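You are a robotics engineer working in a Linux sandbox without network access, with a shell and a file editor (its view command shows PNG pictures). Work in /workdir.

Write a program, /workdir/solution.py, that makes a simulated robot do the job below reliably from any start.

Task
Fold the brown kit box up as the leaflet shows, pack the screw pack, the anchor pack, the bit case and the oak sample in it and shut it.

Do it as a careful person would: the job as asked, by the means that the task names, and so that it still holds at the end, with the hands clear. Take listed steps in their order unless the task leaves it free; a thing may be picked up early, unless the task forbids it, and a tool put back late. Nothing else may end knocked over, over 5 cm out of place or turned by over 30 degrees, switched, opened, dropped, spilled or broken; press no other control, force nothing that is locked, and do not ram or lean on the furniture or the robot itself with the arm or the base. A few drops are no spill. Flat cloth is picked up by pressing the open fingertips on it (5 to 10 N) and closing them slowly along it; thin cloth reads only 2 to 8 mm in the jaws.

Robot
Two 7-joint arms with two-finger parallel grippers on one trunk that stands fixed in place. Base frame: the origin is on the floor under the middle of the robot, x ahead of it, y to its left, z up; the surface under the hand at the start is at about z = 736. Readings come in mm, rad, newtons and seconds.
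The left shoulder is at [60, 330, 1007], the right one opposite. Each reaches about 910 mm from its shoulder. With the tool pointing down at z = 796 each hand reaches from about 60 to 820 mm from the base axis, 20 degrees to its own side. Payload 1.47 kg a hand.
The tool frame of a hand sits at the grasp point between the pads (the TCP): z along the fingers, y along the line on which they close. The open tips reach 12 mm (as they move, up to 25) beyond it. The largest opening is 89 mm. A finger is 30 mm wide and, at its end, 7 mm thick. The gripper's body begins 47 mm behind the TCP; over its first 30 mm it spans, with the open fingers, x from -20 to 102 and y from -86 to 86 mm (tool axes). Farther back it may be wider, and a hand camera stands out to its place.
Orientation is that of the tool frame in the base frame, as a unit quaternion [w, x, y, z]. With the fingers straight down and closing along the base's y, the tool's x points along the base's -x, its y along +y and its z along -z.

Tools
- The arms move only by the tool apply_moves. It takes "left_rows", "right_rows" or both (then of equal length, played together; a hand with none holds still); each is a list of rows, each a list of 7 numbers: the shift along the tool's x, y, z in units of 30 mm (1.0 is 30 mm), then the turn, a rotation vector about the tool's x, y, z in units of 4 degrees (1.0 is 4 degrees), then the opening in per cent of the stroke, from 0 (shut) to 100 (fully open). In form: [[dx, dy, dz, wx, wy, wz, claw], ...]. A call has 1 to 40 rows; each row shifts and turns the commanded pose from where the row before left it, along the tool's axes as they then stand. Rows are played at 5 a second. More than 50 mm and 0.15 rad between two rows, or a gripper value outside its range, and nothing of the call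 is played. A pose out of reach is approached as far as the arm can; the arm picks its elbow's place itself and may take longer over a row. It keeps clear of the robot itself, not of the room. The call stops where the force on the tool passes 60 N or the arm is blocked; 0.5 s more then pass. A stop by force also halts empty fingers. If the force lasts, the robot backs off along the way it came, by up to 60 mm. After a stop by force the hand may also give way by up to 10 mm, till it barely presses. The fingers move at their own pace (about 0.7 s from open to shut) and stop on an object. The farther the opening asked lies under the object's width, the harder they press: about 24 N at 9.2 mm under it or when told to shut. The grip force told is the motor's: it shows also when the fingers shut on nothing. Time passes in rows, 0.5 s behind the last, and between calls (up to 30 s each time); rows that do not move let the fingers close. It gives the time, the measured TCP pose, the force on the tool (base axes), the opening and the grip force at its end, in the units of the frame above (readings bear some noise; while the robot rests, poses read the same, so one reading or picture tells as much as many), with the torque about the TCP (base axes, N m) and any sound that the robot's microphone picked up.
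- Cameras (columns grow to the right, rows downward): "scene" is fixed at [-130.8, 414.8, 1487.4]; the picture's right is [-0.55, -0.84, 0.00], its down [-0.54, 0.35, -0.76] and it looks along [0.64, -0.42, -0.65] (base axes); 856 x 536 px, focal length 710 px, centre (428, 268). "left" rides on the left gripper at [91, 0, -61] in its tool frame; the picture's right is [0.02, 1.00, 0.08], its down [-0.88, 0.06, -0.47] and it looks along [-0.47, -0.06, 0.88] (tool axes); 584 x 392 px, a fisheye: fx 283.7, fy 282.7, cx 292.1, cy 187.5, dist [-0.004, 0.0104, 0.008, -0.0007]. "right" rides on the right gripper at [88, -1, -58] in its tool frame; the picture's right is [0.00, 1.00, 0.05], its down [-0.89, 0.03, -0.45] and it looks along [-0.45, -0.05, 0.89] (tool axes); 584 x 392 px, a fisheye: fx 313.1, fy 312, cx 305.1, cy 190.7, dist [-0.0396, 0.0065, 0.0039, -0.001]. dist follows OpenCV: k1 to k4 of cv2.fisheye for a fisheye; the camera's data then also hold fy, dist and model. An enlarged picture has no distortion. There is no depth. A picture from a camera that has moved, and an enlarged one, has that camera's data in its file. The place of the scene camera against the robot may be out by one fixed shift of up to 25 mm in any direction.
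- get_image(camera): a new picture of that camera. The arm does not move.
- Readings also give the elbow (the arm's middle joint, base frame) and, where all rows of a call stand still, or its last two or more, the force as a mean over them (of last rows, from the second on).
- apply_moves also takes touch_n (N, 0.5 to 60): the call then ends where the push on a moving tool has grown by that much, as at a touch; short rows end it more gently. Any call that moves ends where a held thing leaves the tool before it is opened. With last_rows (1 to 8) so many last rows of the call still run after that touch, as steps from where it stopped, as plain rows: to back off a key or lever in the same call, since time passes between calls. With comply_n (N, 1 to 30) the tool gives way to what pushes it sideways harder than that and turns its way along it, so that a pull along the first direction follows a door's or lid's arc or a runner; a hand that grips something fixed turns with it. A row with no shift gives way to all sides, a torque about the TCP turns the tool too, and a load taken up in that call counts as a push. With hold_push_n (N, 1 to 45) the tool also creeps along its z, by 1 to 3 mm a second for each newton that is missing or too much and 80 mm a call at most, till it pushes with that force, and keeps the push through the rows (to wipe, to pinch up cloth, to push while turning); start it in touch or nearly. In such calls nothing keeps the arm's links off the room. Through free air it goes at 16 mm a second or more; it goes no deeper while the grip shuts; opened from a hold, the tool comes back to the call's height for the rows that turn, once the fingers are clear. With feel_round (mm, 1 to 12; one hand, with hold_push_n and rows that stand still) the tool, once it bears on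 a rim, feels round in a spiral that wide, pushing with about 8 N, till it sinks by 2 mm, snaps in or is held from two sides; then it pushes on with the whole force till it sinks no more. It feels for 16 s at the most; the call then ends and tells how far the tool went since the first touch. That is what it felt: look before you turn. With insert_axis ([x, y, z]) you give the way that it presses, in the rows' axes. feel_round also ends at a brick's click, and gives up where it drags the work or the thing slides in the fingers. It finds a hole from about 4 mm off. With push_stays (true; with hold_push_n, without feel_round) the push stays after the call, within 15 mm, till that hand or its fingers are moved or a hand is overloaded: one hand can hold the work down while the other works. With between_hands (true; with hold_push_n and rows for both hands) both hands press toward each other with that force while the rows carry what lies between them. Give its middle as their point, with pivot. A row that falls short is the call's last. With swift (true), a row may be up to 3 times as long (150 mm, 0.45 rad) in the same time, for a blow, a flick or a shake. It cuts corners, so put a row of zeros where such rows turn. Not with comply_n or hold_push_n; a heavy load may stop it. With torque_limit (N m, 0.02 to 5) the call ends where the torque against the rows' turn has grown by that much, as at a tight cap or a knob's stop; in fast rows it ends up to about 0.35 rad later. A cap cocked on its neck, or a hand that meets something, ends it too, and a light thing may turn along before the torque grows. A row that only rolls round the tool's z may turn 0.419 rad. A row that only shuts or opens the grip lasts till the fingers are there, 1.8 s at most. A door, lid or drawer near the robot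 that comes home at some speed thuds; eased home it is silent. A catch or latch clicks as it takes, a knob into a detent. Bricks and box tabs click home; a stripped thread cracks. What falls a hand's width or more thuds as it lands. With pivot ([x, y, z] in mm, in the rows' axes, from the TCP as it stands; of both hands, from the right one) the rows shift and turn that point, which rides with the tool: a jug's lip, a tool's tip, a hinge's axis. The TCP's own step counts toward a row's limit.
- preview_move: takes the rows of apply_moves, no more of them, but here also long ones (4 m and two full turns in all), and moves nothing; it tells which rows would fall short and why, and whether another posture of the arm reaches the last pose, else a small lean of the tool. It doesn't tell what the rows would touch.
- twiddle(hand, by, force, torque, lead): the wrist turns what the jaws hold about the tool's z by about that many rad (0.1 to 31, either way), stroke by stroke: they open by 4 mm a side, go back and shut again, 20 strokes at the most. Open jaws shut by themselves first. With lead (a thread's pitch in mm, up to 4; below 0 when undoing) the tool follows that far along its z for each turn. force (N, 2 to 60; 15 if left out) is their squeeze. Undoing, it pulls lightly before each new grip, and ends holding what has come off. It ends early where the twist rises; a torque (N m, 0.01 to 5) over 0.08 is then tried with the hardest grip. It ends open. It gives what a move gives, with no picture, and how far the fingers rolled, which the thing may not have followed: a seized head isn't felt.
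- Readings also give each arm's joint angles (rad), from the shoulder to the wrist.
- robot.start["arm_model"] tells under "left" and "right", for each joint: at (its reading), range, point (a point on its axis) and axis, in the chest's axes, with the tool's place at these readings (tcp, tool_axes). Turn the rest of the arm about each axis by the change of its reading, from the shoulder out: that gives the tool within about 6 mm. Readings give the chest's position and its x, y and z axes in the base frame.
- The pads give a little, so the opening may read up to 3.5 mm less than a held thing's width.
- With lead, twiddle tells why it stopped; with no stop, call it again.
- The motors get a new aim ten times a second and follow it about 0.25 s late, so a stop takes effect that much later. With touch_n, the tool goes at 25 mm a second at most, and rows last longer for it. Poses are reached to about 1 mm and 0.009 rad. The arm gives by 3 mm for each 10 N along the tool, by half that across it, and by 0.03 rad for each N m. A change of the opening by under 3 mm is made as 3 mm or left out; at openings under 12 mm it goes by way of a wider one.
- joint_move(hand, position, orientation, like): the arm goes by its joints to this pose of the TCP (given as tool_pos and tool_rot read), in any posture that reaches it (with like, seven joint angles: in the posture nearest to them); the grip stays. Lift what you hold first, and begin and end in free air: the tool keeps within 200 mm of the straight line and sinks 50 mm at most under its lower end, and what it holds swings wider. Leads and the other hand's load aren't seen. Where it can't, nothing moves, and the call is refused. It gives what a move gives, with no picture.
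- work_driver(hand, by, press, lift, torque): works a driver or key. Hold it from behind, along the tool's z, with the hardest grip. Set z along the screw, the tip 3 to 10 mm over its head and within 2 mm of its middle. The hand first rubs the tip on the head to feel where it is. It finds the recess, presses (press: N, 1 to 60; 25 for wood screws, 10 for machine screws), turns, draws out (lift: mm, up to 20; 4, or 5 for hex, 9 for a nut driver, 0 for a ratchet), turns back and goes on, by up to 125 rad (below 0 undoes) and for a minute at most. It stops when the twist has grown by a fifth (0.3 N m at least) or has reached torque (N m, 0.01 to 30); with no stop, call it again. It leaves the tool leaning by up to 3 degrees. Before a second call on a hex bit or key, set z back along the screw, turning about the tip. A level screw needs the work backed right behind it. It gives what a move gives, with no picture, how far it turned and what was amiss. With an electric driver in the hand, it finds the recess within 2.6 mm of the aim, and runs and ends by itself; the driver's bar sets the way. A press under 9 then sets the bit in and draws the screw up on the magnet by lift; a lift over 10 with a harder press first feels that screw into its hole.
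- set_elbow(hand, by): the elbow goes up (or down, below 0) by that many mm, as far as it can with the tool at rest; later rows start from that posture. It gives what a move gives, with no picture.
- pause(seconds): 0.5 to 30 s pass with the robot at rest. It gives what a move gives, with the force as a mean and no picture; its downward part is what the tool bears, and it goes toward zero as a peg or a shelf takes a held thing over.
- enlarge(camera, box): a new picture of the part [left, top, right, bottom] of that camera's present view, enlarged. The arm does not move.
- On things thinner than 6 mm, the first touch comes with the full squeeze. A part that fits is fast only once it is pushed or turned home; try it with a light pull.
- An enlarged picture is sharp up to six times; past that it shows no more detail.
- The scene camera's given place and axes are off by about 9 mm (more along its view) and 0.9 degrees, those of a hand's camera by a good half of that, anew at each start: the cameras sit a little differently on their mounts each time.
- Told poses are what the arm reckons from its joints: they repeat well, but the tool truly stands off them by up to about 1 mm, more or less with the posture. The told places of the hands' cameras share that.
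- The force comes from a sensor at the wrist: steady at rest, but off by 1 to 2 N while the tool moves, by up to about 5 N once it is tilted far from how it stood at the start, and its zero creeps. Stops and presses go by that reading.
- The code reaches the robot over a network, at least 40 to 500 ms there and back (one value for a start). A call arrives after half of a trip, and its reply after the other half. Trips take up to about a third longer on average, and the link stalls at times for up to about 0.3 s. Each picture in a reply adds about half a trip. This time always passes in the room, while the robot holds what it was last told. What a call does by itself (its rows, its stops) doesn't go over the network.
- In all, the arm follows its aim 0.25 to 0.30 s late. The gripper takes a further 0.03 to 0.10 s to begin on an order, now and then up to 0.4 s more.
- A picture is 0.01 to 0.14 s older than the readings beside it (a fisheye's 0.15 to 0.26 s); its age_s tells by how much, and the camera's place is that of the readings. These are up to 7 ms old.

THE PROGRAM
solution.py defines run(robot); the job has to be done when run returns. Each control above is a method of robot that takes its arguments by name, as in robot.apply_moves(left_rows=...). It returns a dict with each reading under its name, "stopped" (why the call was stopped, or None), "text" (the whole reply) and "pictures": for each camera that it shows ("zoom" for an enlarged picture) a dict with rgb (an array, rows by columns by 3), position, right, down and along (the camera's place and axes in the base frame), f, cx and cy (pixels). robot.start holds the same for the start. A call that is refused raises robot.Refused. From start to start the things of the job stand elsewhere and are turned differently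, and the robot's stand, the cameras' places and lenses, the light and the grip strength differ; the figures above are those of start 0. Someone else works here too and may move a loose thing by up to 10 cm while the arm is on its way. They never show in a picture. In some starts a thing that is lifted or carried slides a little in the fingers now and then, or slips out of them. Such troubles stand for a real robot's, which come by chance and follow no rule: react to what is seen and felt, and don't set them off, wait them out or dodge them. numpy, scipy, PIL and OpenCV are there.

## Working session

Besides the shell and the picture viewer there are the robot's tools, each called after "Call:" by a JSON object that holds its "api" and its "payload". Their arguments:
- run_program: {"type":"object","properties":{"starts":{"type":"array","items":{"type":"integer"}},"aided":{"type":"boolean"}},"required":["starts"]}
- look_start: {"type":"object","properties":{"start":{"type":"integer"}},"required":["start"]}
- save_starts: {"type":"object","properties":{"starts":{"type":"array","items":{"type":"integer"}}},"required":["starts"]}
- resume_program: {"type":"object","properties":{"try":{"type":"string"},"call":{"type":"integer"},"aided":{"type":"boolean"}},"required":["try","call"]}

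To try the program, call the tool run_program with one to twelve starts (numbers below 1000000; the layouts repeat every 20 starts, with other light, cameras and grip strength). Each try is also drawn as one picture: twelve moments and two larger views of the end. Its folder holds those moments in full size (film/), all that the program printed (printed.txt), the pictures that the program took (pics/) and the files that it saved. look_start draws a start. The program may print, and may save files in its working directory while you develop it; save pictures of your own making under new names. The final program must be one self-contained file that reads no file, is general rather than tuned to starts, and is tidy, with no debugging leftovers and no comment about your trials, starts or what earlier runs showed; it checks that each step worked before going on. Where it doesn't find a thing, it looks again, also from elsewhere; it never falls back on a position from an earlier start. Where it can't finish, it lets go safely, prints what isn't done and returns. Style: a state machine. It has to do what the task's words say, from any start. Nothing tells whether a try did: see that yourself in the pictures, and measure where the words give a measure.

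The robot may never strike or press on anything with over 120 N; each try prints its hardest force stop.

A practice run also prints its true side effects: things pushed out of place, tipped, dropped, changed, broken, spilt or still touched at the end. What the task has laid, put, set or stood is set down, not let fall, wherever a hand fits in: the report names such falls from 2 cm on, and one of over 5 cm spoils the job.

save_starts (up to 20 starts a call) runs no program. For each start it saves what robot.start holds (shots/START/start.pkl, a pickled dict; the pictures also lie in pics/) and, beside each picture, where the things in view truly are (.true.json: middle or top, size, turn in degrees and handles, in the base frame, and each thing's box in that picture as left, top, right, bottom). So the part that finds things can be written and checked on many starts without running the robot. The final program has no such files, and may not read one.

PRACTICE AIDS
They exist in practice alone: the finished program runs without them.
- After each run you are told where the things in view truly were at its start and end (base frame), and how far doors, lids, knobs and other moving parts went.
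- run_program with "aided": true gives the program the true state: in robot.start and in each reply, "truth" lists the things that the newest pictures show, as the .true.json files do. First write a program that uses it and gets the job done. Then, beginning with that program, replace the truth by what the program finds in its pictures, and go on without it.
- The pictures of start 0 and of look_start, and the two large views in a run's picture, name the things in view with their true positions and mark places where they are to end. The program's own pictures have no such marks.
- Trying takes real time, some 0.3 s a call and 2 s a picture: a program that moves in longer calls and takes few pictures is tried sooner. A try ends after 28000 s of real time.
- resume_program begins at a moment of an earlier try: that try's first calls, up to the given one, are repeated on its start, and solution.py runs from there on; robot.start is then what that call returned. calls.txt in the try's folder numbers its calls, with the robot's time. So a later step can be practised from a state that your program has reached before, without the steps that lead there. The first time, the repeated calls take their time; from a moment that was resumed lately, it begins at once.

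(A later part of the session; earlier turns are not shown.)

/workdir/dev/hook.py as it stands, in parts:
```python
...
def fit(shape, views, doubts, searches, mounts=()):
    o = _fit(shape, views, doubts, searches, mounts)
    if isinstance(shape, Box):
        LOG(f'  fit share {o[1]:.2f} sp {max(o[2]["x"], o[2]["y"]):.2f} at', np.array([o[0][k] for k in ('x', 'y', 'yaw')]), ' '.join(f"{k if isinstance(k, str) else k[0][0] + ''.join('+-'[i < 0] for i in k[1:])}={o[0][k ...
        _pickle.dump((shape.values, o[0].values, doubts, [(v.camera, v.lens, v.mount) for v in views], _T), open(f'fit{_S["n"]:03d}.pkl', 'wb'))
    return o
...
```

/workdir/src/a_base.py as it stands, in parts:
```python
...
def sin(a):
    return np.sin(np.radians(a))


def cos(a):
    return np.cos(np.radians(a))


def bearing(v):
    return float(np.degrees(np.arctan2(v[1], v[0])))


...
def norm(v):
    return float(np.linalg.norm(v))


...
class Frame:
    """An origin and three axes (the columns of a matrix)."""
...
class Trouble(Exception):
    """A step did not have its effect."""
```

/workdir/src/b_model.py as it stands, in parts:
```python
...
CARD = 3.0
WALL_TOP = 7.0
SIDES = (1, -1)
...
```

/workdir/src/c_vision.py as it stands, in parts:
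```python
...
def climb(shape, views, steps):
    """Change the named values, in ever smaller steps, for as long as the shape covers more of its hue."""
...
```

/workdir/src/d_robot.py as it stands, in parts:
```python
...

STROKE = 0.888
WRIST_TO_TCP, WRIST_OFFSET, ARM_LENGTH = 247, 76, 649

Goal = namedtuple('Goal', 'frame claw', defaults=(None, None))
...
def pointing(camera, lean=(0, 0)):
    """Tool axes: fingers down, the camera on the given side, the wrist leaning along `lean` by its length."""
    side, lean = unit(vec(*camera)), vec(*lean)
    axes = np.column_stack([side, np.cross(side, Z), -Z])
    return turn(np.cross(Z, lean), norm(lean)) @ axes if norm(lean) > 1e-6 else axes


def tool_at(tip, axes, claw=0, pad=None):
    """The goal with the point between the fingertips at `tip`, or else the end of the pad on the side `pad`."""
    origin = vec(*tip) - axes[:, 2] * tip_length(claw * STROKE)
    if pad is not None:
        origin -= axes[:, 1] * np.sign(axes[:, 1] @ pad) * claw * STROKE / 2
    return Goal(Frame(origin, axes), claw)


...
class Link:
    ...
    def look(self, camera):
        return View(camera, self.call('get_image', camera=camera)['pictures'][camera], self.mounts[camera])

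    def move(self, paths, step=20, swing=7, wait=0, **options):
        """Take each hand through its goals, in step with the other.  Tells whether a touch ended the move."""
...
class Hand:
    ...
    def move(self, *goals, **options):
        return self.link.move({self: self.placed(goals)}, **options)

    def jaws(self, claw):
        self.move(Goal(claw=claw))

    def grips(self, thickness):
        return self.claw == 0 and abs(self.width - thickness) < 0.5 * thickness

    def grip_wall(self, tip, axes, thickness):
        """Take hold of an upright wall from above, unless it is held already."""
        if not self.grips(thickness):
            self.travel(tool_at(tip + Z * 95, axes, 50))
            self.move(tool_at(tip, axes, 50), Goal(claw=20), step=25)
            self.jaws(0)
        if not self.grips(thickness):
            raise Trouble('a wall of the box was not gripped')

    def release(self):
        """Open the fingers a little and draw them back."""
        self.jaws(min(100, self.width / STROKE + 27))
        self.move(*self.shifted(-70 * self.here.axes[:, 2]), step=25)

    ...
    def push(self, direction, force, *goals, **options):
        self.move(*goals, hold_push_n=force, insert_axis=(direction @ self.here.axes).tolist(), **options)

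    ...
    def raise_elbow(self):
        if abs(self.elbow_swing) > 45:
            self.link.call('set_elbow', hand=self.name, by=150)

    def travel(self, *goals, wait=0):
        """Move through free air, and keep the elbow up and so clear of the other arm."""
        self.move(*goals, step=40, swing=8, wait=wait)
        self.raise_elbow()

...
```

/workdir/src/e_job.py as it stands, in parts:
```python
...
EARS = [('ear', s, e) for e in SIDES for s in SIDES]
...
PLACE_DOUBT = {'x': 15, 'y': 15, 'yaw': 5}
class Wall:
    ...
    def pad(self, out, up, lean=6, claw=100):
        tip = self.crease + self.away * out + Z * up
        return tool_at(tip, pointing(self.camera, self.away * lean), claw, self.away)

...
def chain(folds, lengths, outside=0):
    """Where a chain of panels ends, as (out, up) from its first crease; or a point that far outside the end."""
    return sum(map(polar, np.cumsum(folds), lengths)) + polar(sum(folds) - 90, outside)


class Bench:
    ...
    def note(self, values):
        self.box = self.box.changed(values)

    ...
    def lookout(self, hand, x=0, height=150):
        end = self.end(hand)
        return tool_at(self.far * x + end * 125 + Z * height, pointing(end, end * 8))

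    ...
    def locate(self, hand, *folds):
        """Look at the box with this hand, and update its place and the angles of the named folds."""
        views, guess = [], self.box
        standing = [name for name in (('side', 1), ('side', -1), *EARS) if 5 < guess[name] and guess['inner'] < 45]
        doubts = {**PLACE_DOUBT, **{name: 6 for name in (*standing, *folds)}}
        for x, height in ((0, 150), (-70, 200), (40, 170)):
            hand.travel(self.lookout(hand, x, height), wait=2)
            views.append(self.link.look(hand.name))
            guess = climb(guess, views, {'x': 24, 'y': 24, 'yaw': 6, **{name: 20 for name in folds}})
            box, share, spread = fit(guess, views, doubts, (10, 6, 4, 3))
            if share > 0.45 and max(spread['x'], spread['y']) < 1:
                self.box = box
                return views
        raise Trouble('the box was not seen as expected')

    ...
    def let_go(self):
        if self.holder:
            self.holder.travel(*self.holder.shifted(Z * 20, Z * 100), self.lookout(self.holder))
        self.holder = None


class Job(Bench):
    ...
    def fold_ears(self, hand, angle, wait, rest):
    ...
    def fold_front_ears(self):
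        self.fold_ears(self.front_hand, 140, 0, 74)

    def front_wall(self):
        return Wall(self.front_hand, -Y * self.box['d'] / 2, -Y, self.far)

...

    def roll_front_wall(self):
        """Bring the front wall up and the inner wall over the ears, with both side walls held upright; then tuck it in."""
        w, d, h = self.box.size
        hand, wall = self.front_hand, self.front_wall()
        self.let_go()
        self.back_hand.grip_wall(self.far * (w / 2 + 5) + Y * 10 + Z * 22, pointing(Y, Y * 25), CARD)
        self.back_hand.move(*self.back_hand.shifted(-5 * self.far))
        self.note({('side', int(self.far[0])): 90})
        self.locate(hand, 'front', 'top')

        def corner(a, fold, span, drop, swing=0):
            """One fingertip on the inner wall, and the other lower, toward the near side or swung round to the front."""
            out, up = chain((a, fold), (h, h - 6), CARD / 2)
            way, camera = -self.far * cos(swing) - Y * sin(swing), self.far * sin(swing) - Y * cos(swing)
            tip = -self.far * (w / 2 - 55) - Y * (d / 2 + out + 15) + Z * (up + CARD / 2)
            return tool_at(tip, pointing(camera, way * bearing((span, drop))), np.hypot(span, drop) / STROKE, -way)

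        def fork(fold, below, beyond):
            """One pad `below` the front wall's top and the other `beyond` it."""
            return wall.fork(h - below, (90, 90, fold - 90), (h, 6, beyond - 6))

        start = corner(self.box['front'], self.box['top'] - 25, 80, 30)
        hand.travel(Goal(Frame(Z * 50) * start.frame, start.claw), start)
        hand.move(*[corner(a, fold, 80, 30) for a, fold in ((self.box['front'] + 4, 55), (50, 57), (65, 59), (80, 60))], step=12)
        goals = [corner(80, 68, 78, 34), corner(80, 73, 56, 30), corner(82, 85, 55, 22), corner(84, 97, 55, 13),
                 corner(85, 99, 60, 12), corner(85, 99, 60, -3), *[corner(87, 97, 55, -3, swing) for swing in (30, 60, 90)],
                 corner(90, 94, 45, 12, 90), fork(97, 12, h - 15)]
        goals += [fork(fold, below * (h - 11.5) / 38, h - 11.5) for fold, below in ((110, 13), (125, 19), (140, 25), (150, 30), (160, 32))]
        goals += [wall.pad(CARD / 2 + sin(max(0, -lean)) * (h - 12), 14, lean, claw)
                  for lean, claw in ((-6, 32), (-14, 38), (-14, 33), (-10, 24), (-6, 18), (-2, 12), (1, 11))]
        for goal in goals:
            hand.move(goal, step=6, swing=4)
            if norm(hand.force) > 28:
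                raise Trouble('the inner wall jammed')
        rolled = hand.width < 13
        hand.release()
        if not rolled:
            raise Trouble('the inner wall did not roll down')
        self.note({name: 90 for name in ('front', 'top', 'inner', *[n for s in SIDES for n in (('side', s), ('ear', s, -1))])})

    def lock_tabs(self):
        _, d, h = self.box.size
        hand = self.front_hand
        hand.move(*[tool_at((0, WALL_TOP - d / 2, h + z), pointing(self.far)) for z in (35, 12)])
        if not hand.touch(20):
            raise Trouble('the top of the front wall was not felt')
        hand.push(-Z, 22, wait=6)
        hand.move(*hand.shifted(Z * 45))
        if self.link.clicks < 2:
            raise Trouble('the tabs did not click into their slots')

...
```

```bash
cd /workdir && cat src/c_vision.py
```

```text
# ---------------------------------------------------------------- seeing

DARK = 70


class View:
    """One picture.  `mount` corrects its camera's told place: a turn (rad) and a shift, in the camera's axes."""

    def __init__(self, camera, picture, mount):
        self.camera, self.lens, self.mount = camera, picture, mount
        self.told = Frame(picture['position'], np.column_stack([picture[k] for k in ('right', 'down', 'along')]))
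        self.rgb = np.asarray(picture['rgb'], np.float32)
        soft = cv2.GaussianBlur(self.rgb, (0, 0), 0.7) + 12
        self.log = np.log(soft)
        self.light = soft.max(axis=2)

    @property
    def frame(self):
        return self.told * Frame(self.mount[3:], cv2.Rodrigues(self.mount[:3])[0])

    def tone(self, hue):
        return self.log @ hue.astype(np.float32)

    def project(self, points):
        lens = self.lens
        x, y, z = np.moveaxis(self.frame.into(points), -1, 0)
        if lens.get('model') == 'fisheye':
            r = np.hypot(x, y) + 1e-9
            angle = np.minimum(np.arctan2(r, z), 1.7)
            scale = angle * np.polyval([*lens['dist'][::-1], 1], angle ** 2) / r
        else:
            scale = 1 / np.maximum(z, 20)
        return np.stack([lens['cx'] + lens['f'] * x * scale, lens['cy'] + lens.get('fy', lens['f']) * y * scale], -1)

    def shows(self, pixels, margin=3):
        rows, columns = self.light.shape
        inside = np.all((pixels > margin) & (pixels < np.array([columns, rows]) - 1 - margin), axis=-1)
        off_centre = np.hypot(pixels[..., 0] - self.lens['cx'], pixels[..., 1] - self.lens['cy'])
        return inside & (off_centre < 0.97 * self.lens['f'])

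    def cover(self, outlines):
        """The pixels inside any of these closed outlines in the room."""
        mask = np.zeros(self.light.shape, np.uint8)
        steps = np.arange(8)[None, :, None] / 8
        for corners in outlines:
            rim = corners[:, None] + steps * (np.roll(corners, -1, 0) - corners)[:, None]
            cv2.fillPoly(mask, [np.round(self.project(rim.reshape(-1, 3)) * 8).astype(np.int32)], 1, shift=3)
        return mask

    def level(self, shape):
        """The picture scaled from 0 for the table's hue to 1 for the shape's."""
        mask, tone = self.cover(shape.faces()), self.tone(shape.hue)
        ring = (grow(mask, 20) > mask) & (self.light > DARK)
        inside = (mask > 0) & (self.light > DARK + 25)
        if ring.sum() < 100 or inside.sum() < 100:
            return np.zeros_like(tone)
        table, own = np.percentile(tone[ring], 25), np.median(tone[inside])
        return np.clip((tone - table) / max(own - table, 0.1), 0, 1).astype(np.float32)


def grow(mask, cells):
    """The mask widened by so many cells, or narrowed if they are negative."""
    return (cv2.dilate if cells > 0 else cv2.erode)(mask.astype(np.uint8), np.ones((2 * abs(cells) + 1,) * 2))


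def sample(image, pixels):
    pixels = pixels.astype(np.float32)
    return cv2.remap(image, pixels[..., 0], pixels[..., 1], cv2.INTER_LINEAR, borderMode=cv2.BORDER_REPLICATE)


def edge_points(edges, index, along, face):
    start, end, half = np.moveaxis(edges[index], 1, 0)
    return start + (end - start) * along[:, None] + half * face[:, None]


class Outline:
    """Points on a shape's expected outline in one view, each paired with the edge found near it."""

    def __init__(self, view, shape, search):
        self.view = view
        edges = shape.edges()
        lengths = np.linalg.norm(edges[:, 1] - edges[:, 0], axis=1)
        spots = [(i, (k + 1) / (n + 1)) for i, n in enumerate((lengths / 6 - 0.5).astype(int)) for k in range(n)]
        index, along = np.array([i for i, _ in spots]), np.array([t for _, t in spots])
        mask = view.cover(shape.faces())

        middle = edge_points(edges, index, along, 0 * along)
        pixels = view.project(middle)
        normal = (view.project(edge_points(edges, index, along + 0.01, 0 * along)) - pixels)[:, ::-1] * (1, -1)
        normal /= np.linalg.norm(normal, axis=1, keepdims=True) + 1e-9

        def across(image, offsets):
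            return sample(image, pixels[:, None] + normal[:, None] * np.asarray(offsets, float)[None, :, None])

        normal[across(mask, [5])[:, 0] > across(mask, [-5])[:, 0]] *= -1
        face = np.sign(np.sum((view.project(edge_points(edges, index, along, 0 * along + 1)) - pixels) * normal, axis=1))
        # The cut edge of card that lies on the table is dark, so there only the top face's edge shows.
        face[(edges[index, 2, 2] > 0.45 * CARD) & (middle[:, 2] < shape['z'] + 2 * CARD)] = 1
        pixels = view.project(edge_points(edges, index, along, face))
        usable = view.shows(pixels, 6) & across(mask, [-2, -4]).all(1) & ~across(mask, [4, 6, 8]).any(1)
        self.expected = int(usable.sum())

        offsets = np.arange(-search - 4, search + 4.1, 0.5)
        level = view.level(shape)
        profile = across(level, offsets)
        sums = np.cumsum(profile, axis=1)
        inner, outer = (sums[:, 7:-9] - sums[:, 1:-15]) / 6, (sums[:, 15:-1] - sums[:, 9:-7]) / 6
        best = np.argmax(inner - outer - 0.1 * np.abs(offsets[8:-8]) / search, axis=1)
        rows = np.arange(len(best))
        usable &= (inner[rows, best] > 0.7) & ((inner - outer)[rows, best] > 0.35)
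        light = across(view.light, offsets)
        usable &= light[rows, best + 16] > 0.4 * light[rows, best]

        near = best[:, None] + np.arange(1, 14)
        colours = across(view.rgb, offsets)[rows[:, None], near]
        change = np.maximum(np.diff(np.linalg.norm(colours - colours[:, :1], axis=2), axis=1), 1e-3) ** 3
        shift = np.sum(change * (offsets[near[:, 1:]] - 0.25), axis=1) / change.sum(axis=1)
        self.spots = index[usable], along[usable], face[usable]
        self.normal = normal[usable]
        self.found = (pixels + normal * shift[:, None])[usable]

    def misses(self, edges):
        return np.sum((self.view.project(edge_points(edges, *self.spots)) - self.found) * self.normal, axis=1)


MOUNT_DOUBT = np.array([0.01, 0.01, 0.01, 4, 4, 8])


def fit(shape, views, doubts, searches, mounts=()):
    """Adjust the values named in `doubts` (and the given camera mounts, in place) to the edges in the views.

    Returns the shape, the share of the expected outline that fits, and how uncertain each value still is."""
    names = list(doubts)
    prior = np.array([shape[n] for n in names] + [0] * 6 * len(mounts))
    doubt = np.array([doubts[n] for n in names] + list(MOUNT_DOUBT) * len(mounts), float)
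    state = np.concatenate([prior[:len(names)], *mounts])

    def adopt(values):
        for i, mount in enumerate(mounts):
            mount[:] = values[len(names) + 6 * i:][:6]
        return shape.changed(dict(zip(names, values)))

    def misses(values):
        edges = adopt(values).edges()
        return np.concatenate([outline.misses(edges) for outline in outlines])

    for search in searches:
        outlines = [Outline(view, adopt(state), search) for view in views]
        miss = misses(state)
        slope = np.column_stack([(misses(state + nudge) - miss) / 0.01 for nudge in np.diag(doubt) * 0.01])
        step = np.zeros(len(state))
        for scale in (search, search / 2, search / 4, search / 4):
            weight = 1 / (1 + ((miss + slope @ step) / scale) ** 2) ** 2 / max(1, search / 3) ** 2
            stiffness = slope.T @ (slope * weight[:, None]) + np.eye(len(state))
            step = np.linalg.solve(stiffness, (prior - state) / doubt - slope.T @ (weight * miss))
        state = state + step * doubt
    share = np.sum(np.abs(misses(state)) < 1.5) / max(1, sum(outline.expected for outline in outlines))
    spread = np.sqrt(np.diag(np.linalg.inv(stiffness))) * doubt
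    return adopt(state), share, dict(zip(names, spread))


def overlap_with(views, shape):
    """A function that tells how well a shape like this one covers what has its hue in the views."""
    gains = [(view.level(shape) - 0.6) * (view.light > DARK) for view in views]
    return lambda other: sum(float(gain[view.cover(other.faces()) > 0].sum()) for view, gain in zip(views, gains))


def climb(shape, views, steps):
    """Change the named values, in ever smaller steps, for as long as the shape covers more of its hue."""
    overlap = overlap_with(views, shape)
    best = overlap(shape)
    for scale in (1, 1, 1, 1, 0.5, 0.5, 0.25, 0.25):
        for name, step in steps.items():
            for other in [shape.changed({name: shape[name] + way * step * scale}) for way in SIDES]:
                score = overlap(other)
                if score > best + 10:
                    shape, best = other, score
    return shape


class TopView:
    """A level grid in the room, on which pictures are laid out as seen from above."""

    def __init__(self, low, high, z, pitch):
        self.low, self.pitch = np.array(low, float), pitch
        x, y = np.meshgrid(*[np.arange(a, b, pitch) for a, b in zip(low, high)])
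        self.points = np.dstack([x, y, np.full(x.shape, z)])

    def lay(self, view, image):
        """The image on the grid, and where the view has a clear sight of the grid."""
        pixels = view.project(self.points)
        return sample(image, pixels), view.shows(pixels) & (sample(view.light, pixels) > DARK)

    def cell(self, points):
        return (np.asarray(points)[..., :2] - self.low) / self.pitch

    def place(self, cells):
        return np.asarray(cells) * self.pitch + self.low

    def cover(self, outlines):
        mask = np.zeros(self.points.shape[:2], np.uint8)
        for corners in outlines:
            cv2.fillPoly(mask, [np.round(self.cell(corners)).astype(np.int32)], 1)
        return mask

    def tint(self, view, box):
        """How each cell's hue (red over green, green over blue) differs from the table's, and where that is seen."""
        hues, seen = self.lay(view, cv2.blur(-np.diff(view.log, axis=2), (3, 3)))
        seen &= self.lay(view, grow(view.cover(box.faces()), 3))[0] == 0
        table = hues[seen & np.all(np.abs(self.points[..., :2] - (540, 50)) < (130, 520), axis=2)]
        if len(table) < 200:
            return hues, seen & False
        usual = np.median(table, axis=0)
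        for _ in range(4):
            usual = np.average(table, axis=0, weights=np.exp(-np.sum((table - usual) ** 2, axis=1) / 0.005) + 1e-9)
        return hues - usual, seen


TYPICAL_SIZE = {'w': 210.0, 'd': 155.0, 'h': 49.0}


def spot_blank(views, table_z):
    """A first guess of where the flat blank lies: where its shape is warm in hue and its surroundings are cold."""
    grid = TopView((-50, -700), (1050, 800), table_z, 5)
    total, count = 0, 1e-6
    for view in views:
        warmth, seen = grid.lay(view, view.tone(Box.hue))
        if seen.sum() > 500:
            cold, warm = np.percentile(warmth[seen], (10, 96))
            total, count = total + seen * (np.clip((warmth - cold) / max(warm - cold, 0.2), 0, 1) - 0.5), count + seen
    picture = (total / count).astype(np.float32)
    around = TopView((-400, -400), (401, 401), table_z, grid.pitch)
    best = -np.inf, None
    for yaw in range(0, 360, 3):
        box = Box({**TYPICAL_SIZE, 'yaw': yaw, 'z': table_z})
        shape = around.cover(box.faces())
        pattern = 2.0 * shape - grow(shape, 4) - 0.7 * grow(shape, -5)
        _, score, _, cell = cv2.minMaxLoc(cv2.filter2D(picture, -1, pattern, borderType=cv2.BORDER_CONSTANT))
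        if score > best[0]:
            best = score, box.changed(dict(zip('xy', grid.place(cell))))
    return best[1]


def spot_things(view, box):
    """The things that lie on the table in this view, each with a score of how well it is seen."""
    grid = TopView((200, -650), (1000, 800), box['z'] + 12, 2)
    tint, seen = grid.tint(view, box)
    strength = np.linalg.norm(tint, axis=2)
    found = []
    for mask in (tint.sum(axis=2) > 0.3, tint.sum(axis=2) < -0.15):
        mask = grow(grow(grow(mask & seen, 3), -5), 2)
        for contour in cv2.findContours(mask, cv2.RETR_EXTERNAL, cv2.CHAIN_APPROX_SIMPLE)[0]:
            middle, sides, yaw = cv2.minAreaRect(contour)
            width, length = np.sort(sides) * grid.pitch
            if not (20 < width < 90 and 45 < length < 160):
                continue
            blob = cv2.drawContours(np.zeros_like(mask), [contour], 0, 1, -1) > 0
            ring = (grow(blob, 10) > grow(blob, 4)) & seen
            if ring.sum() < 50 or np.mean(strength[ring] < 0.09) < 0.5:
                continue
            hue = bearing(tint[blob & (strength >= np.percentile(strength[blob], 40))].mean(axis=0))
            for name, (usual_length, usual_width, _, (low, high)) in THINGS.items():
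                if low <= hue < high:
                    guess = Thing(name, {**dict(zip('xy', grid.place(middle))), 'z': box['z'], 'length': usual_length,
                                         'width': usual_width, 'yaw': yaw + 90 * (sides[0] < sides[1])})
                    thing, share, spread = fit(guess, [view], {'x': 10, 'y': 10, 'yaw': 20, 'length': 5, 'width': 3},
                                               (8, 6, 4, 3))
                    if share > 0.45 and abs(thing['length'] / usual_length - 1) + abs(thing['width'] / usual_width - 1) < 0.4:
                        found.append((share / (spread['x'] + spread['y']), thing))
    return found


class TableMap:
    """Where the table is, and how far each place on it is from anything that stands there except the box."""

    def __init__(self, views, box, things):
        self.grid = grid = TopView((100, -650), (1000, 800), box['z'], 4)
        bare, count = 0, 0
        for view in views:
            tint, seen = grid.tint(view, box)
            bare, count = bare + (seen & (np.linalg.norm(cv2.blur(tint, (3, 3)), axis=2) < 0.06)), count + seen
        bare = grow(grow(bare > 0.3 * count, -2), 2)
        _, labels, stats, middles = cv2.connectedComponentsWithStats(grow(bare, -4))
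        large = [i for i in range(1, len(stats)) if stats[i, cv2.CC_STAT_AREA] > 600 and grid.place(middles[i])[0] > 400]
        self.top = np.zeros_like(bare)
        if large:
            hull = cv2.convexHull(cv2.findNonZero(grow(np.isin(labels, large), 5)))
            cv2.fillConvexPoly(self.top, hull, 1)
        free = bare | grow(grid.cover(box.faces()), 3) | (grow(self.top, -6) == 0) & (grid.points[..., 0] < 550)
        self.free = grow(grow(free, 3), -2) & (1 - grid.cover([thing.faces()[0] for thing in things]))

        def depth(mask):
            return cv2.distanceTransform(mask, cv2.DIST_L2, 5) * grid.pitch

        self.clearances, self.margins = depth(self.free) - depth(1 - self.free), depth(self.top) - depth(1 - self.top)

    def clearance(self, points):
        return sample(self.clearances, self.grid.cell(points))

    def margin(self, points):
        """How far inside the table's edge the points lie."""
        return sample(self.margins, self.grid.cell(points))
```

```bash
cd /workdir && ls runs | tail -12; dev/s 051_start100 . 190 | sed -n '/== roll/,$p' | grep -v "elbow\|get_image" | head -50
```

```text
044_start117
045_start100
045_start104
045_start117
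046_start100
046_start104
046_start112
047_start100
048_start100
049_start100
050_start100
051_start100grep: runs/051_start100_*/log.txt: No such file or directory
```

```bash
cd /workdir && dev/s 051 . 190 | sed -n '/== crease/,$p' | grep -v "elbow" | head -80; ls runs/051_start100 runs/051_start100/pics runs/051_start100/film
```

```text
== crease_inner_wall call 146 t 288 E[1 -1 -1]0 lbe=89 lfe=70 ls=75 rbe=89 rfe=73 rs=74
147 pry:3 F [-1.3 -152.5 84.2] f[0 0 -1] w89 E[1 -1 -1]0 
148 pry:4 F [0.3 -152.6 12. ] f[1 0 -1] w89 E[1 -1 -1]0 
149 pry:7 F [0.6 -152.5 5.4] f[0 0 0] w89 E[1 -1 -1]0 
150 pry:9 F [0.2 -147. 4.4] f[2 -12 3] w89 E[0 -1 -1]0 
151 pry:11 F [0.9 -113.3 77.3] f[0 0 -1] w89 fw=2 E[0 -1 -1]0 
152 pry:13 F [0.1 -154.6 8.5] f[0 0 0] w89 E[0 -1 -1]0 
153 pry:7 F [-0.3 -154. 5.1] f[1 0 0] w89 E[0 -1 -1]0 
154 pry:9 F [-0.8 -146.8 4.5] f[2 -14 3] w89 E[0 -1 -1]0 
155 pry:11 F [-0.6 -114.7 78.5] f[0 -5 2] w89 fw=31 iw=13 wt=14 E[0 -1 -1]0 
156 pry:13 F [1.5 -151.2 7.2] f[0 0 0] w89 fw=9 iw=0 wt=0 E[0 -1 -1]0 
157 crease_inner_wall:6 F [-1.6 -141.1 22.8] f[0 -5 0] w89 fw=11 E[-1 -1 -1]0 
158 seize:3 F [1.3 -120.2 93.7] f[2 -2 -2] w89 fw=37 iw=5 wt=6 E[-1 -1 -1]0 
159 seize:4 F [-0.3 -120.7 36.4] f[0 -1 -2] w13 iw=1 wt=2 E[-1 -1 -1]0 
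160 seize:5 F [-0.6 -121.2 36.3] f[1 -3 0] w3 fw=40 wt=0 E[-1 -1 -1]0 
161 crease_inner_wall:8 F [-0.8 -120.5 36.3] f[-1 -2 -3] w7 fw=38 wt=2 E[-1 -1 -1]0 
162 crease_inner_wall:10 F [-1.1 -130.8 15.8] f[-1 -3 4] w7 fw=14 iw=10 wt=91 E[-1 -1 -1]0 
163 crease_inner_wall:12 F [1.7 -126. 31.8] f[2 -3 1] w7 fw=28 iw=0 ls=69 rs=70 wt=54 E[-1 -1 -1]0 
164 release:2 F [0.5 -125.7 31.1] f[0 0 0] w31 wt=47 E[-2 -1 -1]0 
165 release:3 F [1. -137.9 100.2] f[0 0 0] w31 E[-2 -1 -1]0 
166 locate:6 F [-0.8 -124.7 150.5] f[0 1 0] w0 E[-2 -2 -1]0 
167 locate:7 get_image E[-2 -2 -1]0 
 fit share 0.65 sp 0.45 at [500.3 82.7 181.1] s+=72 s-=73 e++=89 e-+=89 e+-=74 e--=74 front=29 top=45
== roll_front_wall call 167 t 334 E[0 0 -1]-0 fw=28 iw=0 lbe=89 lfe=70 ls=69 rbe=89 rfe=73 rs=70 wt=47
168 let_go:2 B [5.5 50.3 60.3] f[0 0 0] w32 E[0 0 -1]-0 
169 let_go:2 B [0.3 126. 149.6] f[0 0 -1] w0 E[0 0 -1]-0 
170 grip_wall:3 B [-111.2 8.6 116.6] f[0 0 0] w45 E[0 0 -1]-0 
171 grip_wall:4 B [-110.9 9.2 20.9] f[0 0 0] w18 ls=74 E[1 0 -1]-0 
172 grip_wall:5 B [-110.5 9.6 21.5] f[1 0 0] w3 fw=7 lfe=67 ls=89 E[-5 0 -1]-0 
173 roll_front_wall:6 B [-105.8 10.1 21.8] f[0 0 0] w3 E[0 1 -1]-0 
174 locate:6 F [1. -124.3 150. ] f[0 1 0] w0 E[0 1 -1]-0 
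175 locate:7 get_image E[0 1 -1]-0 
 fit share 0.41 sp 1.55 at [500.4 91.7 180.9] s+=72 s-=92 e++=89 e-+=89 e+-=74 e--=74 front=15 top=46
176 locate:6 F [70.1 -125.1 199.7] f[0 0 0] w0 E[0 1 -1]-0 
177 locate:7 get_image E[0 1 -1]-0 
 fit share 0.63 sp 0.26 at [500.1 82.4 181.1] s+=71 s-=91 e++=90 e-+=89 e+-=74 e--=74 front=8 top=48
178 roll_front_wall:22 F [90.7 -188.2 17.1] f[0 0 1] w85 el56 E[0 -1 -1]-0 
180 roll_front_wall:23 F [91.8 -67.5 71.3] f[0 0 0] w85 E[0 0 -1]-0 
181 roll_front_wall:31 F [90. -65.1 63.2] f[0 0 0] w85 el51 E[0 0 -1]-0 
182 roll_front_wall:31 F [79.2 -60.8 62.8] f[1 0 0] w64 el78 rs=90 E[0 0 0]-0 
183 roll_front_wall:31 F [79. -55.5 55.8] f[2 -1 1] w60 E[-1 0 0]-0 
184 roll_front_wall:31 F [78.9 -51.2 49. ] f[1 0 0] w57 E[-1 0 0]-0 
185 roll_front_wall:31 F [81.1 -51.3 47.5] f[0 0 0] w61 rs=85 E[0 0 0]-0 
186 roll_front_wall:31 F [80.5 -50.9 55.5] f[0 1 0] w61 el-87 rs=77 E[0 -1 -1]-0 
187 roll_front_wall:31 F [75. -62.4 54.8] f[0 1 0] w55 el-111 rfe=65 rs=79 E[0 -1 -1]-0 
188 roll_front_wall:31 F [64.5 -73.2 54.9] f[0 1 0] w55 el-137 E[0 -1 -1]-0 
189 roll_front_wall:31 F [52.3 -76.2 55. ] f[0 1 0] w55 el-159 rs=77 E[0 -1 -1]-0 
190 roll_front_wall:31 F [51.2 -69. 47. ] f[0 0 0] w46 el-203 rfe=76 E[0 0 -1]-0 
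191 roll_front_wall:31 F [-0.8 -60.8 48. ] f[0 1 0] w43 el-193 rfe=73 E[0 0 -1]-0 
192 roll_front_wall:31 F [0.2 -59.2 42.3] f[0 0 0] w43 el-176 lfe=69 E[0 0 -1]-0 
193 roll_front_wall:31 F [0.1 -61.7 34.8] f[0 0 0] w37 el-172 E[0 0 -1]-0 
194 roll_front_wall:31 F [0.2 -64.5 28.4] f[0 1 0] w32 el-172 E[0 0 -1]-0 
195 roll_front_wall:31 F [0.3 -66.3 22.7] f[0 1 0] w27 el-179 E[0 0 -1]-0 
196 roll_front_wall:31 F [-0.4 -69.9 21.2] f[0 1 0] w21 el-178 E[0 0 -1]-0 
197 roll_front_wall:31 F [0.3 -71.1 12. ] f[0 1 0] w29 el-162 E[0 0 -1]-0 
198 roll_front_wall:31 F [-0.2 -74.2 10.5] f[0 1 0] w34 el-152 E[0 0 -1]-0 
199 roll_front_wall:31 F [0.4 -76.8 10.1] f[-1 1 0] w30 el-152 E[0 0 0]-0 
200 roll_front_wall:31 F [-0.1 -76.8 12.5] f[0 1 0] w21 el-157 E[0 0 -1]-0 
201 roll_front_wall:31 F [0.5 -76.4 13.5] f[0 1 0] w16 el-162 E[0 0 -1]-0 
202 roll_front_wall:31 F [-0.5 -76.6 12.9] f[0 1 0] w10 el-168 E[0 0 -1]-0 
203 roll_front_wall:31 F [-0.2 -75.9 14.8] f[0 1 0] w10 el-173 E[0 0 -1]-0 
204 release:2 F [-0.2 -76.1 15.1] f[0 1 0] w34 el-173 E[0 0 -1]-0 
205 release:3 F [0.1 -77.5 84.8] f[0 0 0] w34 el-164 E[0 0 -1]-0 
== lock_tabs call 205 t 393 E[0 0 -1]-0 fw=7 iw=0 lbe=89 lfe=69 ls=89 rbe=89 rfe=73 rs=77 wt=47
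206 lock_tabs:3 F [0.1 -71.1 65.3] f[0 1 0] w0 el-164 E[0 0 0]-0 
207 lock_tabs:4 F [-0.5 -71.9 45.7] f[0 1 0] w0 el-167 E[0 0 -1]-0 
!! TROUBLE lock_tabs the top of the front wall was not felt
208 state:10 get_image E[0 0 -1]-0 
209 state:10 get_image E[0 0 -1]-0 
== END call 209 t 396 E[0 0 -1]-0 fw=7 iw=0 lbe=89 lfe=69 ls=89 rbe=89 rfe=73 rs=77 wt=47
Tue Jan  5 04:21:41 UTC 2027
runs/051_start100:
calls.txt
film
film.png
fit138.pkl
fit146.pkl
fit167.pkl
fit175.pkl
fit177.pkl
log.txt
pics
printed.txt
solution.py
state_crease_inner_wall.pkl
state_end.pkl
state_fold_front_ears.pkl
state_lock_tabs.pkl
state_roll_front_wall.pkl

runs/051_start100/film:
00_258s.png
01_271s.png
02_271s.png
03_288s.png
04_303s.png
05_319s.png
06_319s.png
07_338s.png
08_357s.png
09_377s.png
10_377s.png
11_397s.png

runs/051_start100/pics:
163_right.json
163_right.png
171_left.json
171_left.png
181_left.json
181_left.png
204_left.json
204_left.png
213_left.json
213_left.png
215_left.json
215_left.png
248_left.json
248_left.png
249_right.json
249_right.png
```

```bash
cd /workdir && python3 - <<'E'
import re
p='src/e_job.py'; s=open(p).read()
a=s.index("    def roll_front_wall(self):"); b=s.index("    def lock_tabs(self):")
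s=s[:a]+'''    def roll_front_wall(self):
        """Bring the front wall up and the inner wall over the ears, with both side walls held upright; then tuck it in."""
        w, d, h = self.box.size
        hand, wall = self.front_hand, self.front_wall()
        wall.crease -= self.far * (w / 2 - 70)
        self.let_go()
        self.back_hand.grip_wall(self.far * w / 2 + Y * 10 + Z * 20, pointing(Y, Y * 25), CARD)
        self.back_hand.push(-Z, 12, wait=4, push_stays=True)
        self.note({('side', int(self.far[0])): 90})
        self.locate(hand, 'front', 'top')

        def corner(a, fold, span, drop, swing=0):
            """One fingertip on the inner wall, and the other lower, toward the near side or swung round to the front."""
            out, up = chain((a, fold), (h, h - 9), CARD / 2)
            way, camera = -self.far * cos(swing) - Y * sin(swing), self.far * sin(swing) - Y * cos(swing)
            tip = wall.crease - Y * out + Z * (up + CARD / 2) + FINGER_WIDTH / 2 * (camera - self.far)
            return tool_at(tip, pointing(camera, way * bearing((span, drop))), np.hypot(span, drop) / STROKE, -way)

        def fork(fold, below, beyond):
            """One pad `below` the front wall's top and the other `beyond` it."""
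            return wall.fork(h - below, (90, 90, fold - 90), (h, 6, beyond - 6))

        rise = [corner(a, fold, 80, drop) for a, fold, drop in
                np.linspace((self.box['front'], self.box['top'], 15), (68, 74, 36), 6)]
        hand.travel(*[Goal(Frame(shift) * rise[0].frame, rise[0].claw) for shift in ((0, -22, 50), (0, -22, -2))])
        hand.move(*rise, step=8)
        goals = [corner(68, 74, 57, 36), corner(78, 82, 57, 26), corner(86, 91, 57, 14), corner(86, 93, 60, 12),
                 *[corner(86, 93, span, -4, swing) for span, swing in ((60, 0), (58, 30), (56, 60), (54, 90))],
                 corner(88, 93, 52, 10, 90), fork(97, 12, h - 10)]
        goals += [fork(fold, below * (h - 11.5) / 38, h - 11.5) for fold, below in ((110, 13), (125, 19), (140, 25), (150, 30), (160, 32))]
        goals += [wall.pad(CARD / 2 + sin(max(0, -lean)) * (h - 12), 14, lean, claw)
                  for lean, claw in ((-6, 32), (-14, 38), (-14, 33), (-10, 24), (-6, 18), (-2, 12), (1, 11))]
        for goal in goals:
            hand.move(goal, step=6, swing=4)
            if norm(hand.force) > 28:
                raise Trouble('the inner wall jammed')
        hand.jaws(0)
        rolled = hand.grips(WALL_TOP + CARD)
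        hand.release()
        hand.raise_elbow()
        if not rolled:
            raise Trouble('the inner wall did not roll down')
        self.note({name: 90 for name in ('front', 'top', 'inner', *[n for s in SIDES for n in (('side', s), ('ear', s, -1))])})

'''+s[b:]
s=s.replace("self.fold_ears(self.front_hand, 140, 0, 74)","self.fold_ears(self.front_hand, 154, 0, 82)")
open(p,'w').write(s)
p='src/d_robot.py'; s=open(p).read()
s=s.replace("STROKE = 0.888\n","STROKE, FINGER_WIDTH = 0.888, 30\n")
s=s.replace("tool_at(tip + Z * 95, axes, 50)","tool_at(tip + Z * 95, axes, 65)").replace("tool_at(tip, axes, 50), Goal(claw=20)","tool_at(tip, axes, 65), Goal(claw=20)")
open(p,'w').write(s)
E
dev/b from=046_start100:fold_front_ears
```

```text
resume runs/046_start100 call 130
```

Call:
{"api": "resume_program", "payload": {"try": "046_start100", "call": 130, "aided": true}}

```text
start 100: the program ran to its end; ended at 353 s after 51 calls; force stops 0; side effects: kit box left side is still touched; picture: runs/052_start100/film.png
truly, at the start (base frame, mm): brown kit box middle [477.0, 32.0, 738.0], turned 141.0 degrees; screw pack middle [778.0, -273.0, 745.0], turned 60.0 degrees; brown kit box inside top [476.0, 31.0, 739.0], turned 141.0 degrees; anchor pack middle [453.0, 421.0, 746.0], turned -161.0 degrees; bit case middle [550.0, 312.0, 746.0], turned 163.0 degrees; oak sample middle [588.0, -276.0, 745.0], turned -9.0 degrees; brown kit box left lid wing middle [439.0, -208.0, 738.0], turned to 0.0 degrees (shut 90.0, open 0.0); brown kit box left back ear middle [513.0, -134.0, 738.0], turned to 0.0 degrees (shut 90.0, open 0.0); brown kit box back wall middle [410.0, -50.0, 738.0], turned to -0.0 degrees (shut 90.0, open 0.0); brown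 kit box lid middle [346.0, -127.0, 738.0], turned to -0.0 degrees (shut 90.0, open 0.0); brown kit box left side middle [580.0, -53.0, 738.0], turned to 0.0 degrees (shut 90.0, open 0.0); brown kit box lid flap middle [285.0, -202.0, 738.0], turned to 0.0 degrees (shut 90.0, open 0.0); brown kit box right lid wing middle [249.0, -52.0, 738.0], turned to 0.0 degrees (shut 90.0, open 0.0); brown kit box right front ear middle [442.0, 198.0, 738.0], turned to -0.0 degrees (shut 90.0, open 0.0); brown kit box right back ear middle [308.0, 35.0, 738.0], turned to 0.0 degrees (shut 90.0, open 0.0); brown kit box right side middle [374.0, 116.0, 738.0], turned to 0.0 degrees (shut 90.0, open 0.0)
truly, at the end (base frame, mm): brown kit box middle [502.0, 83.0, 738.0], turned -179.0 degrees; screw pack middle [778.0, -273.0, 745.0], turned 60.0 degrees; brown kit box inside top [502.0, 82.0, 739.0], turned -179.0 degrees; anchor pack middle [453.0, 421.0, 746.0], turned -161.0 degrees; bit case middle [550.0, 312.0, 746.0], turned 163.0 degrees; oak sample middle [611.0, -282.0, 745.0], turned -28.0 degrees; brown kit box left side middle [608.0, 86.0, 765.0], turned to 89.3 degrees (shut 90.0, open 0.0); brown kit box left back ear middle [581.0, 9.0, 765.0], turned to 88.7 degrees (shut 90.0, open 0.0); brown kit box left front ear middle [577.0, 168.0, 765.0], turned to 75.6 degrees (shut 90.0, open 0.0); brown kit box back wall middle [504.0, -22.0, 738.0], turned to 0.0 degrees (shut 90.0, open 0.0); brown kit box inner wall middle [498.0, 232.0, 777.0], turned to -0.2 degrees (shut 90.0, open 0.0); brown kit box front wall middle [499.0, 189.0, 743.0], turned to 11.7 degrees (shut 90.0, open 0.0); brown kit box wall top middle [499.0, 217.0, 752.0], turned to 46.2 degrees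 (shut 90.0, open 0.0); brown kit box left lid wing middle [629.0, -123.0, 738.0], turned to 0.0 degrees (shut 90.0, open 0.0); brown kit box right back ear middle [418.0, 5.0, 772.0], turned to 88.5 degrees (shut 90.0, open 0.0); leaflet middle [813.0, 30.0, 869.0], turned -76.0 degrees
truly, parts that move: brown kit box left lid wing turns from 90 (shut) to 0 (open) degrees: 0 at the start, 0 to 0 on the way, 0 at the end; brown kit box left back ear turns from 90 (shut) to 0 (open) degrees: 0 at the start, 0 to 88.8 on the way, 88.7 at the end; brown kit box back wall turns from 90 (shut) to 0 (open) degrees: -0 at the start, -0 to -0 on the way, 0 at the end; brown kit box lid turns from 90 (shut) to 0 (open) degrees: -0 at the start, -0 to -0 on the way, -0 at the end; brown kit box left side turns from 90 (shut) to 0 (open) degrees: 0 at the start, 0 to 89.3 on the way, 89.3 at the end; brown kit box lid flap turns from 90 (shut) to 0 (open) degrees: 0 at the start, 0 to 0 on the way, 0 at the end; brown kit box right lid wing turns from 90 (shut) to 0 (open) degrees: 0 at the start, 0 to 0 on the way, 0 at the end; brown kit box right front ear turns from 90 (shut) to 0 (open) degrees: -0 at the start, -0 to 151.3 on the way, 79.9 at the end
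```

```bash
cd /workdir && dev/s . . 150 | sed -n '/== roll/,$p' | grep -v "elbow\|get_image"
```

```text
== roll_front_wall call 167 t 335 E[1 0 -1]-0 fw=30 iw=0 lbe=89 lfe=77 ls=72 rbe=89 rfe=80 rs=73 wt=48
168 let_go:2 B [5.7 51.3 48.4] f[0 0 0] w32 E[1 0 -1]-0 
169 let_go:2 B [-0.5 125.7 150.7] f[0 0 0] w0 E[1 0 -1]-0 
170 grip_wall:3 B [-105.3 9.6 113.1] f[0 0 0] w58 E[1 0 -1]-0 
171 grip_wall:4 B [-106.7 7.6 17.3] f[0 0 0] w18 ls=77 E[4 0 -1]-0 
172 grip_wall:5 B [-106.3 8. 17.8] f[1 0 1] w3 fw=11 lfe=75 ls=89 wt=46 E[0 0 0]-0 
173 roll_front_wall:7 B [-107.2 7.7 16.9] f[6 4 13] w3 E[0 0 -1]-0 
174 locate:6 F [-0.2 -125.3 149.8] f[0 0 0] w0 E[-1 0 -1]-0 
 fit share 0.43 sp 2.07 at [500.9 106.1 182. ] s+=76 s-=91 e++=89 e-+=89 e+-=81 e--=82 front=31 top=36
176 locate:6 F [69.5 -124.8 200.6] f[0 1 0] w0 E[-1 0 -1]-0 
 fit share 0.36 sp 1.01 at [501.4 104. 181.5] s+=75 s-=91 e++=89 e-+=89 e+-=81 e--=82 front=27 top=44
178 locate:6 F [-39.6 -125.9 169.9] f[0 0 0] w0 E[-1 0 -1]-0 
 fit share 0.38 sp 0.63 at [502. 96.5 181.5] s+=75 s-=92 e++=88 e-+=89 e+-=81 e--=82 front=17 top=53
!! TROUBLE roll_front_wall the box was not seen as expected
== END call 181 t 352 E[-1 0 -1]-0 fw=11 iw=0 lbe=89 lfe=75 ls=89 rbe=89 rfe=80 rs=73 wt=46
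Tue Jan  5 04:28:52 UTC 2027
```

```bash
cd /workdir && python3 - <<'E'
p='src/e_job.py'; s=open(p).read()
a=s.index("        views, guess = [], self.box"); b=s.index("        raise Trouble('the box was not seen as expected')")
s=s[:a]+'''        views, known = [], self.box
        standing = [name for name in (('side', 1), ('side', -1), *EARS) if 5 < known[name] and known['inner'] < 45]
        doubts = {**PLACE_DOUBT, **{name: 6 for name in (*standing, *folds)}}
        for x, height in ((0, 150), (-70, 200), (40, 170)):
            hand.travel(self.lookout(hand, x, height), wait=2)
            views.append(self.link.look(hand.name))
            for shifts in ({}, {'x': 24, 'y': 24, 'yaw': 6}):
                guess = climb(known, views, {**shifts, **{name: 12 for name in folds}})
                box, share, spread = fit(guess, views, doubts, (10, 6, 4, 3))
                if share > (0.45 if shifts else 0.55) and max(spread['x'], spread['y']) < 1:
                    self.box = box
                    return views
'''+s[b:]
open(p,'w').write(s)
E
dev/b from=052_start100:roll_front_wall
```

```text
resume runs/052_start100 call 167
```

Call:
{"api": "resume_program", "payload": {"try": "052_start100", "call": 37, "aided": true}}

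```text
start 100: the program ran to its end; ended at 78 s after 5 calls; force stops 0; side effects: the hand isn't clear of kit box; picture: runs/053_start100/film.png
truly, at the start (base frame, mm): brown kit box middle [477.0, 32.0, 738.0], turned 141.0 degrees; screw pack middle [778.0, -273.0, 745.0], turned 60.0 degrees; brown kit box inside top [476.0, 31.0, 739.0], turned 141.0 degrees; anchor pack middle [453.0, 421.0, 746.0], turned -161.0 degrees; bit case middle [550.0, 312.0, 746.0], turned 163.0 degrees; oak sample middle [588.0, -276.0, 745.0], turned -9.0 degrees; brown kit box left lid wing middle [439.0, -208.0, 738.0], turned to 0.0 degrees (shut 90.0, open 0.0); brown kit box left back ear middle [513.0, -134.0, 738.0], turned to 0.0 degrees (shut 90.0, open 0.0); brown kit box back wall middle [410.0, -50.0, 738.0], turned to -0.0 degrees (shut 90.0, open 0.0); brown kit box lid middle [346.0, -127.0, 738.0], turned to -0.0 degrees (shut 90.0, open 0.0); brown kit box left side middle [580.0, -53.0, 738.0], turned to 0.0 degrees (shut 90.0, open 0.0); brown kit box lid flap middle [285.0, -202.0, 738.0], turned to 0.0 degrees (shut 90.0, open 0.0); brown kit box right lid wing middle [249.0, -52.0, 738.0], turned to 0.0 degrees (shut 90.0, open 0.0); brown kit box right front ear middle [442.0, 198.0, 738.0], turned to -0.0 degrees (shut 90.0, open 0.0); brown kit box right back ear middle [308.0, 35.0, 738.0], turned to 0.0 degrees (shut 90.0, open 0.0); brown kit box right side middle [374.0, 116.0, 738.0], turned to 0.0 degrees (shut 90.0, open 0.0)
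truly, at the end (base frame, mm): brown kit box middle [469.0, 50.0, 738.0], turned 177.0 degrees; screw pack middle [778.0, -273.0, 745.0], turned 60.0 degrees; brown kit box inside top [469.0, 49.0, 740.0], turned 177.0 degrees; anchor pack middle [453.0, 421.0, 746.0], turned -161.0 degrees; bit case middle [550.0, 312.0, 746.0], turned 163.0 degrees; oak sample middle [588.0, -276.0, 745.0], turned -9.0 degrees; brown kit box left side middle [600.0, 43.0, 746.0], turned to 18.4 degrees (shut 90.0, open 0.0); brown kit box left front ear middle [606.0, 149.0, 746.0], turned to 0.0 degrees (shut 90.0, open 0.0); brown kit box left back ear middle [595.0, -61.0, 746.0], turned to 0.0 degrees (shut 90.0, open 0.0); brown kit box front wall middle [474.0, 156.0, 738.0], turned to 0.0 degrees (shut 90.0, open 0.0); brown kit box wall top middle [476.0, 186.0, 738.0], turned to -0.0 degrees (shut 90.0, open 0.0); brown kit box back wall middle [463.0, -55.0, 738.0], turned to 0.0 degrees (shut 90.0, open 0.0); brown kit box inner wall middle [477.0, 216.0, 738.0], turned to 0.0 degrees (shut 90.0, open 0.0); leaflet middle [813.0, 30.0, 869.0], turned -76.0 degrees; brown kit box left lid wing middle [580.0, -165.0, 738.0], turned to 0.0 degrees (shut 90.0, open 0.0); brown kit box lid middle [458.0, -156.0, 738.0], turned to -0.0 degrees (shut 90.0, open 0.0)
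truly, parts that move: brown kit box left lid wing turns from 90 (shut) to 0 (open) degrees: 0 at the start, 0 to 0 on the way, 0 at the end; brown kit box left back ear turns from 90 (shut) to 0 (open) degrees: 0 at the start, 0 to 0 on the way, 0 at the end; brown kit box back wall turns from 90 (shut) to 0 (open) degrees: -0 at the start, -0 to -0 on the way, 0 at the end; brown kit box lid turns from 90 (shut) to 0 (open) degrees: -0 at the start, -0 to -0 on the way, -0 at the end; brown kit box left side turns from 90 (shut) to 0 (open) degrees: 0 at the start, 0 to 43.5 on the way, 18.4 at the end; brown kit box lid flap turns from 90 (shut) to 0 (open) degrees: 0 at the start, 0 to 0 on the way, -0 at the end; brown kit box right lid wing turns from 90 (shut) to 0 (open) degrees: 0 at the start, 0 to 0 on the way, 0 at the end; brown kit box right front ear turns from 90 (shut) to 0 (open) degrees: -0 at the start, -0 to -0 on the way, 0 at the end
```

```bash
cd /workdir && head -3 runs/052_start100/calls.txt; tail -2 runs/052_start100/calls.txt; dev/s . . 150 | sed -n '/== roll/,$p' | grep -v "elbow\|get_image"
```

```text
1 4.5 s joint_move
2 10.3 s joint_move
3 11.7 s apply_moves
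180 352.8 s get_image
181 353.0 s get_image
== roll_front_wall call 167 t 73 
168 let_go:2 B [37.2 78.1 44.6] f[0 0 0] w32 ls=18 E[32 32 -1]-4 
169 let_go:2 B [-0.4 125.2 150.3] f[0 0 0] w0 E[32 32 -1]-4 
170 grip_wall:3 B [-53.6 65.9 131.3] f[0 0 0] w43 E[32 32 -1]-4 REM right hand out of reach, approached as far as the arm can: row 3 (row 3: the arm w
!! TROUBLE roll_front_wall the right hand fell 78 mm short
== END call 172 t 78 E[32 32 -1]-4 ls=18
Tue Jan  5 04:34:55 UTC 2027
```

Call:
{"api": "resume_program", "payload": {"try": "052_start100", "call": 167, "aided": true}}

```text
start 100: the program ran to its end; ended at 375 s after 26 calls; force stops 0; side effects: kit box inner is still touched; kit box left side is still touched; kit box roll is still touched; picture: runs/054_start100/film.png
truly, at the start (base frame, mm): brown kit box middle [477.0, 32.0, 738.0], turned 141.0 degrees; screw pack middle [778.0, -273.0, 745.0], turned 60.0 degrees; brown kit box inside top [476.0, 31.0, 739.0], turned 141.0 degrees; anchor pack middle [453.0, 421.0, 746.0], turned -161.0 degrees; bit case middle [550.0, 312.0, 746.0], turned 163.0 degrees; oak sample middle [588.0, -276.0, 745.0], turned -9.0 degrees; brown kit box left lid wing middle [439.0, -208.0, 738.0], turned to 0.0 degrees (shut 90.0, open 0.0); brown kit box left back ear middle [513.0, -134.0, 738.0], turned to 0.0 degrees (shut 90.0, open 0.0); brown kit box back wall middle [410.0, -50.0, 738.0], turned to -0.0 degrees (shut 90.0, open 0.0); brown kit box lid middle [346.0, -127.0, 738.0], turned to -0.0 degrees (shut 90.0, open 0.0); brown kit box left side middle [580.0, -53.0, 738.0], turned to 0.0 degrees (shut 90.0, open 0.0); brown kit box lid flap middle [285.0, -202.0,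 738.0], turned to 0.0 degrees (shut 90.0, open 0.0); brown kit box right lid wing middle [249.0, -52.0, 738.0], turned to 0.0 degrees (shut 90.0, open 0.0); brown kit box right front ear middle [442.0, 198.0, 738.0], turned to -0.0 degrees (shut 90.0, open 0.0); brown kit box right back ear middle [308.0, 35.0, 738.0], turned to 0.0 degrees (shut 90.0, open 0.0); brown kit box right side middle [374.0, 116.0, 738.0], turned to 0.0 degrees (shut 90.0, open 0.0)
truly, at the end (base frame, mm): brown kit box middle [503.0, 83.0, 738.0], turned -179.0 degrees; screw pack middle [778.0, -273.0, 745.0], turned 60.0 degrees; brown kit box inside top [503.0, 82.0, 739.0], turned -179.0 degrees; anchor pack middle [453.0, 421.0, 746.0], turned -161.0 degrees; bit case middle [550.0, 312.0, 746.0], turned 163.0 degrees; oak sample middle [611.0, -282.0, 745.0], turned -28.0 degrees; brown kit box left side middle [609.0, 86.0, 765.0], turned to 90.1 degrees (shut 90.0, open 0.0); brown kit box inner wall middle [502.0, 130.0, 786.0], turned to 21.2 degrees (shut 90.0, open 0.0); brown kit box wall top middle [501.0, 158.0, 792.0], turned to 83.1 degrees (shut 90.0, open 0.0); brown kit box right front ear middle [425.0, 148.0, 764.0], turned to 107.0 degrees (shut 90.0, open 0.0); brown kit box front wall middle [501.0, 162.0, 765.0], turned to 90.3 degrees (shut 90.0, open 0.0); brown kit box left back ear middle [582.0, 9.0, 765.0], turned to 88.7 degrees (shut 90.0, open 0.0); brown kit box right side middle [397.0, 81.0, 765.0], turned to 91.5 degrees (shut 90.0, open 0.0); brown kit box back wall middle [506.0, -22.0, 738.0], turned to 0.0 degrees (shut 90.0, open 0.0); brown kit box right back ear middle [429.0, 5.0, 764.0], turned to 88.5 degrees (shut 90.0, open 0.0);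 brown kit box left lid wing middle [631.0, -123.0, 738.0], turned to 0.0 degrees (shut 90.0, open 0.0)
truly, parts that move: brown kit box left lid wing turns from 90 (shut) to 0 (open) degrees: 0 at the start, 0 to 0 on the way, 0 at the end; brown kit box left back ear turns from 90 (shut) to 0 (open) degrees: 0 at the start, 0 to 88.8 on the way, 88.7 at the end; brown kit box back wall turns from 90 (shut) to 0 (open) degrees: -0 at the start, -0 to -0 on the way, 0 at the end; brown kit box lid turns from 90 (shut) to 0 (open) degrees: -0 at the start, -0 to -0 on the way, -0 at the end; brown kit box left side turns from 90 (shut) to 0 (open) degrees: 0 at the start, 0 to 90.2 on the way, 90.1 at the end; brown kit box lid flap turns from 90 (shut) to 0 (open) degrees: 0 at the start, 0 to 0 on the way, 0 at the end; brown kit box right lid wing turns from 90 (shut) to 0 (open) degrees: 0 at the start, 0 to 0 on the way, 0 at the end; brown kit box right front ear turns from 90 (shut) to 0 (open) degrees: -0 at the start, -0 to 151.3 on the way, 107 at the end
```

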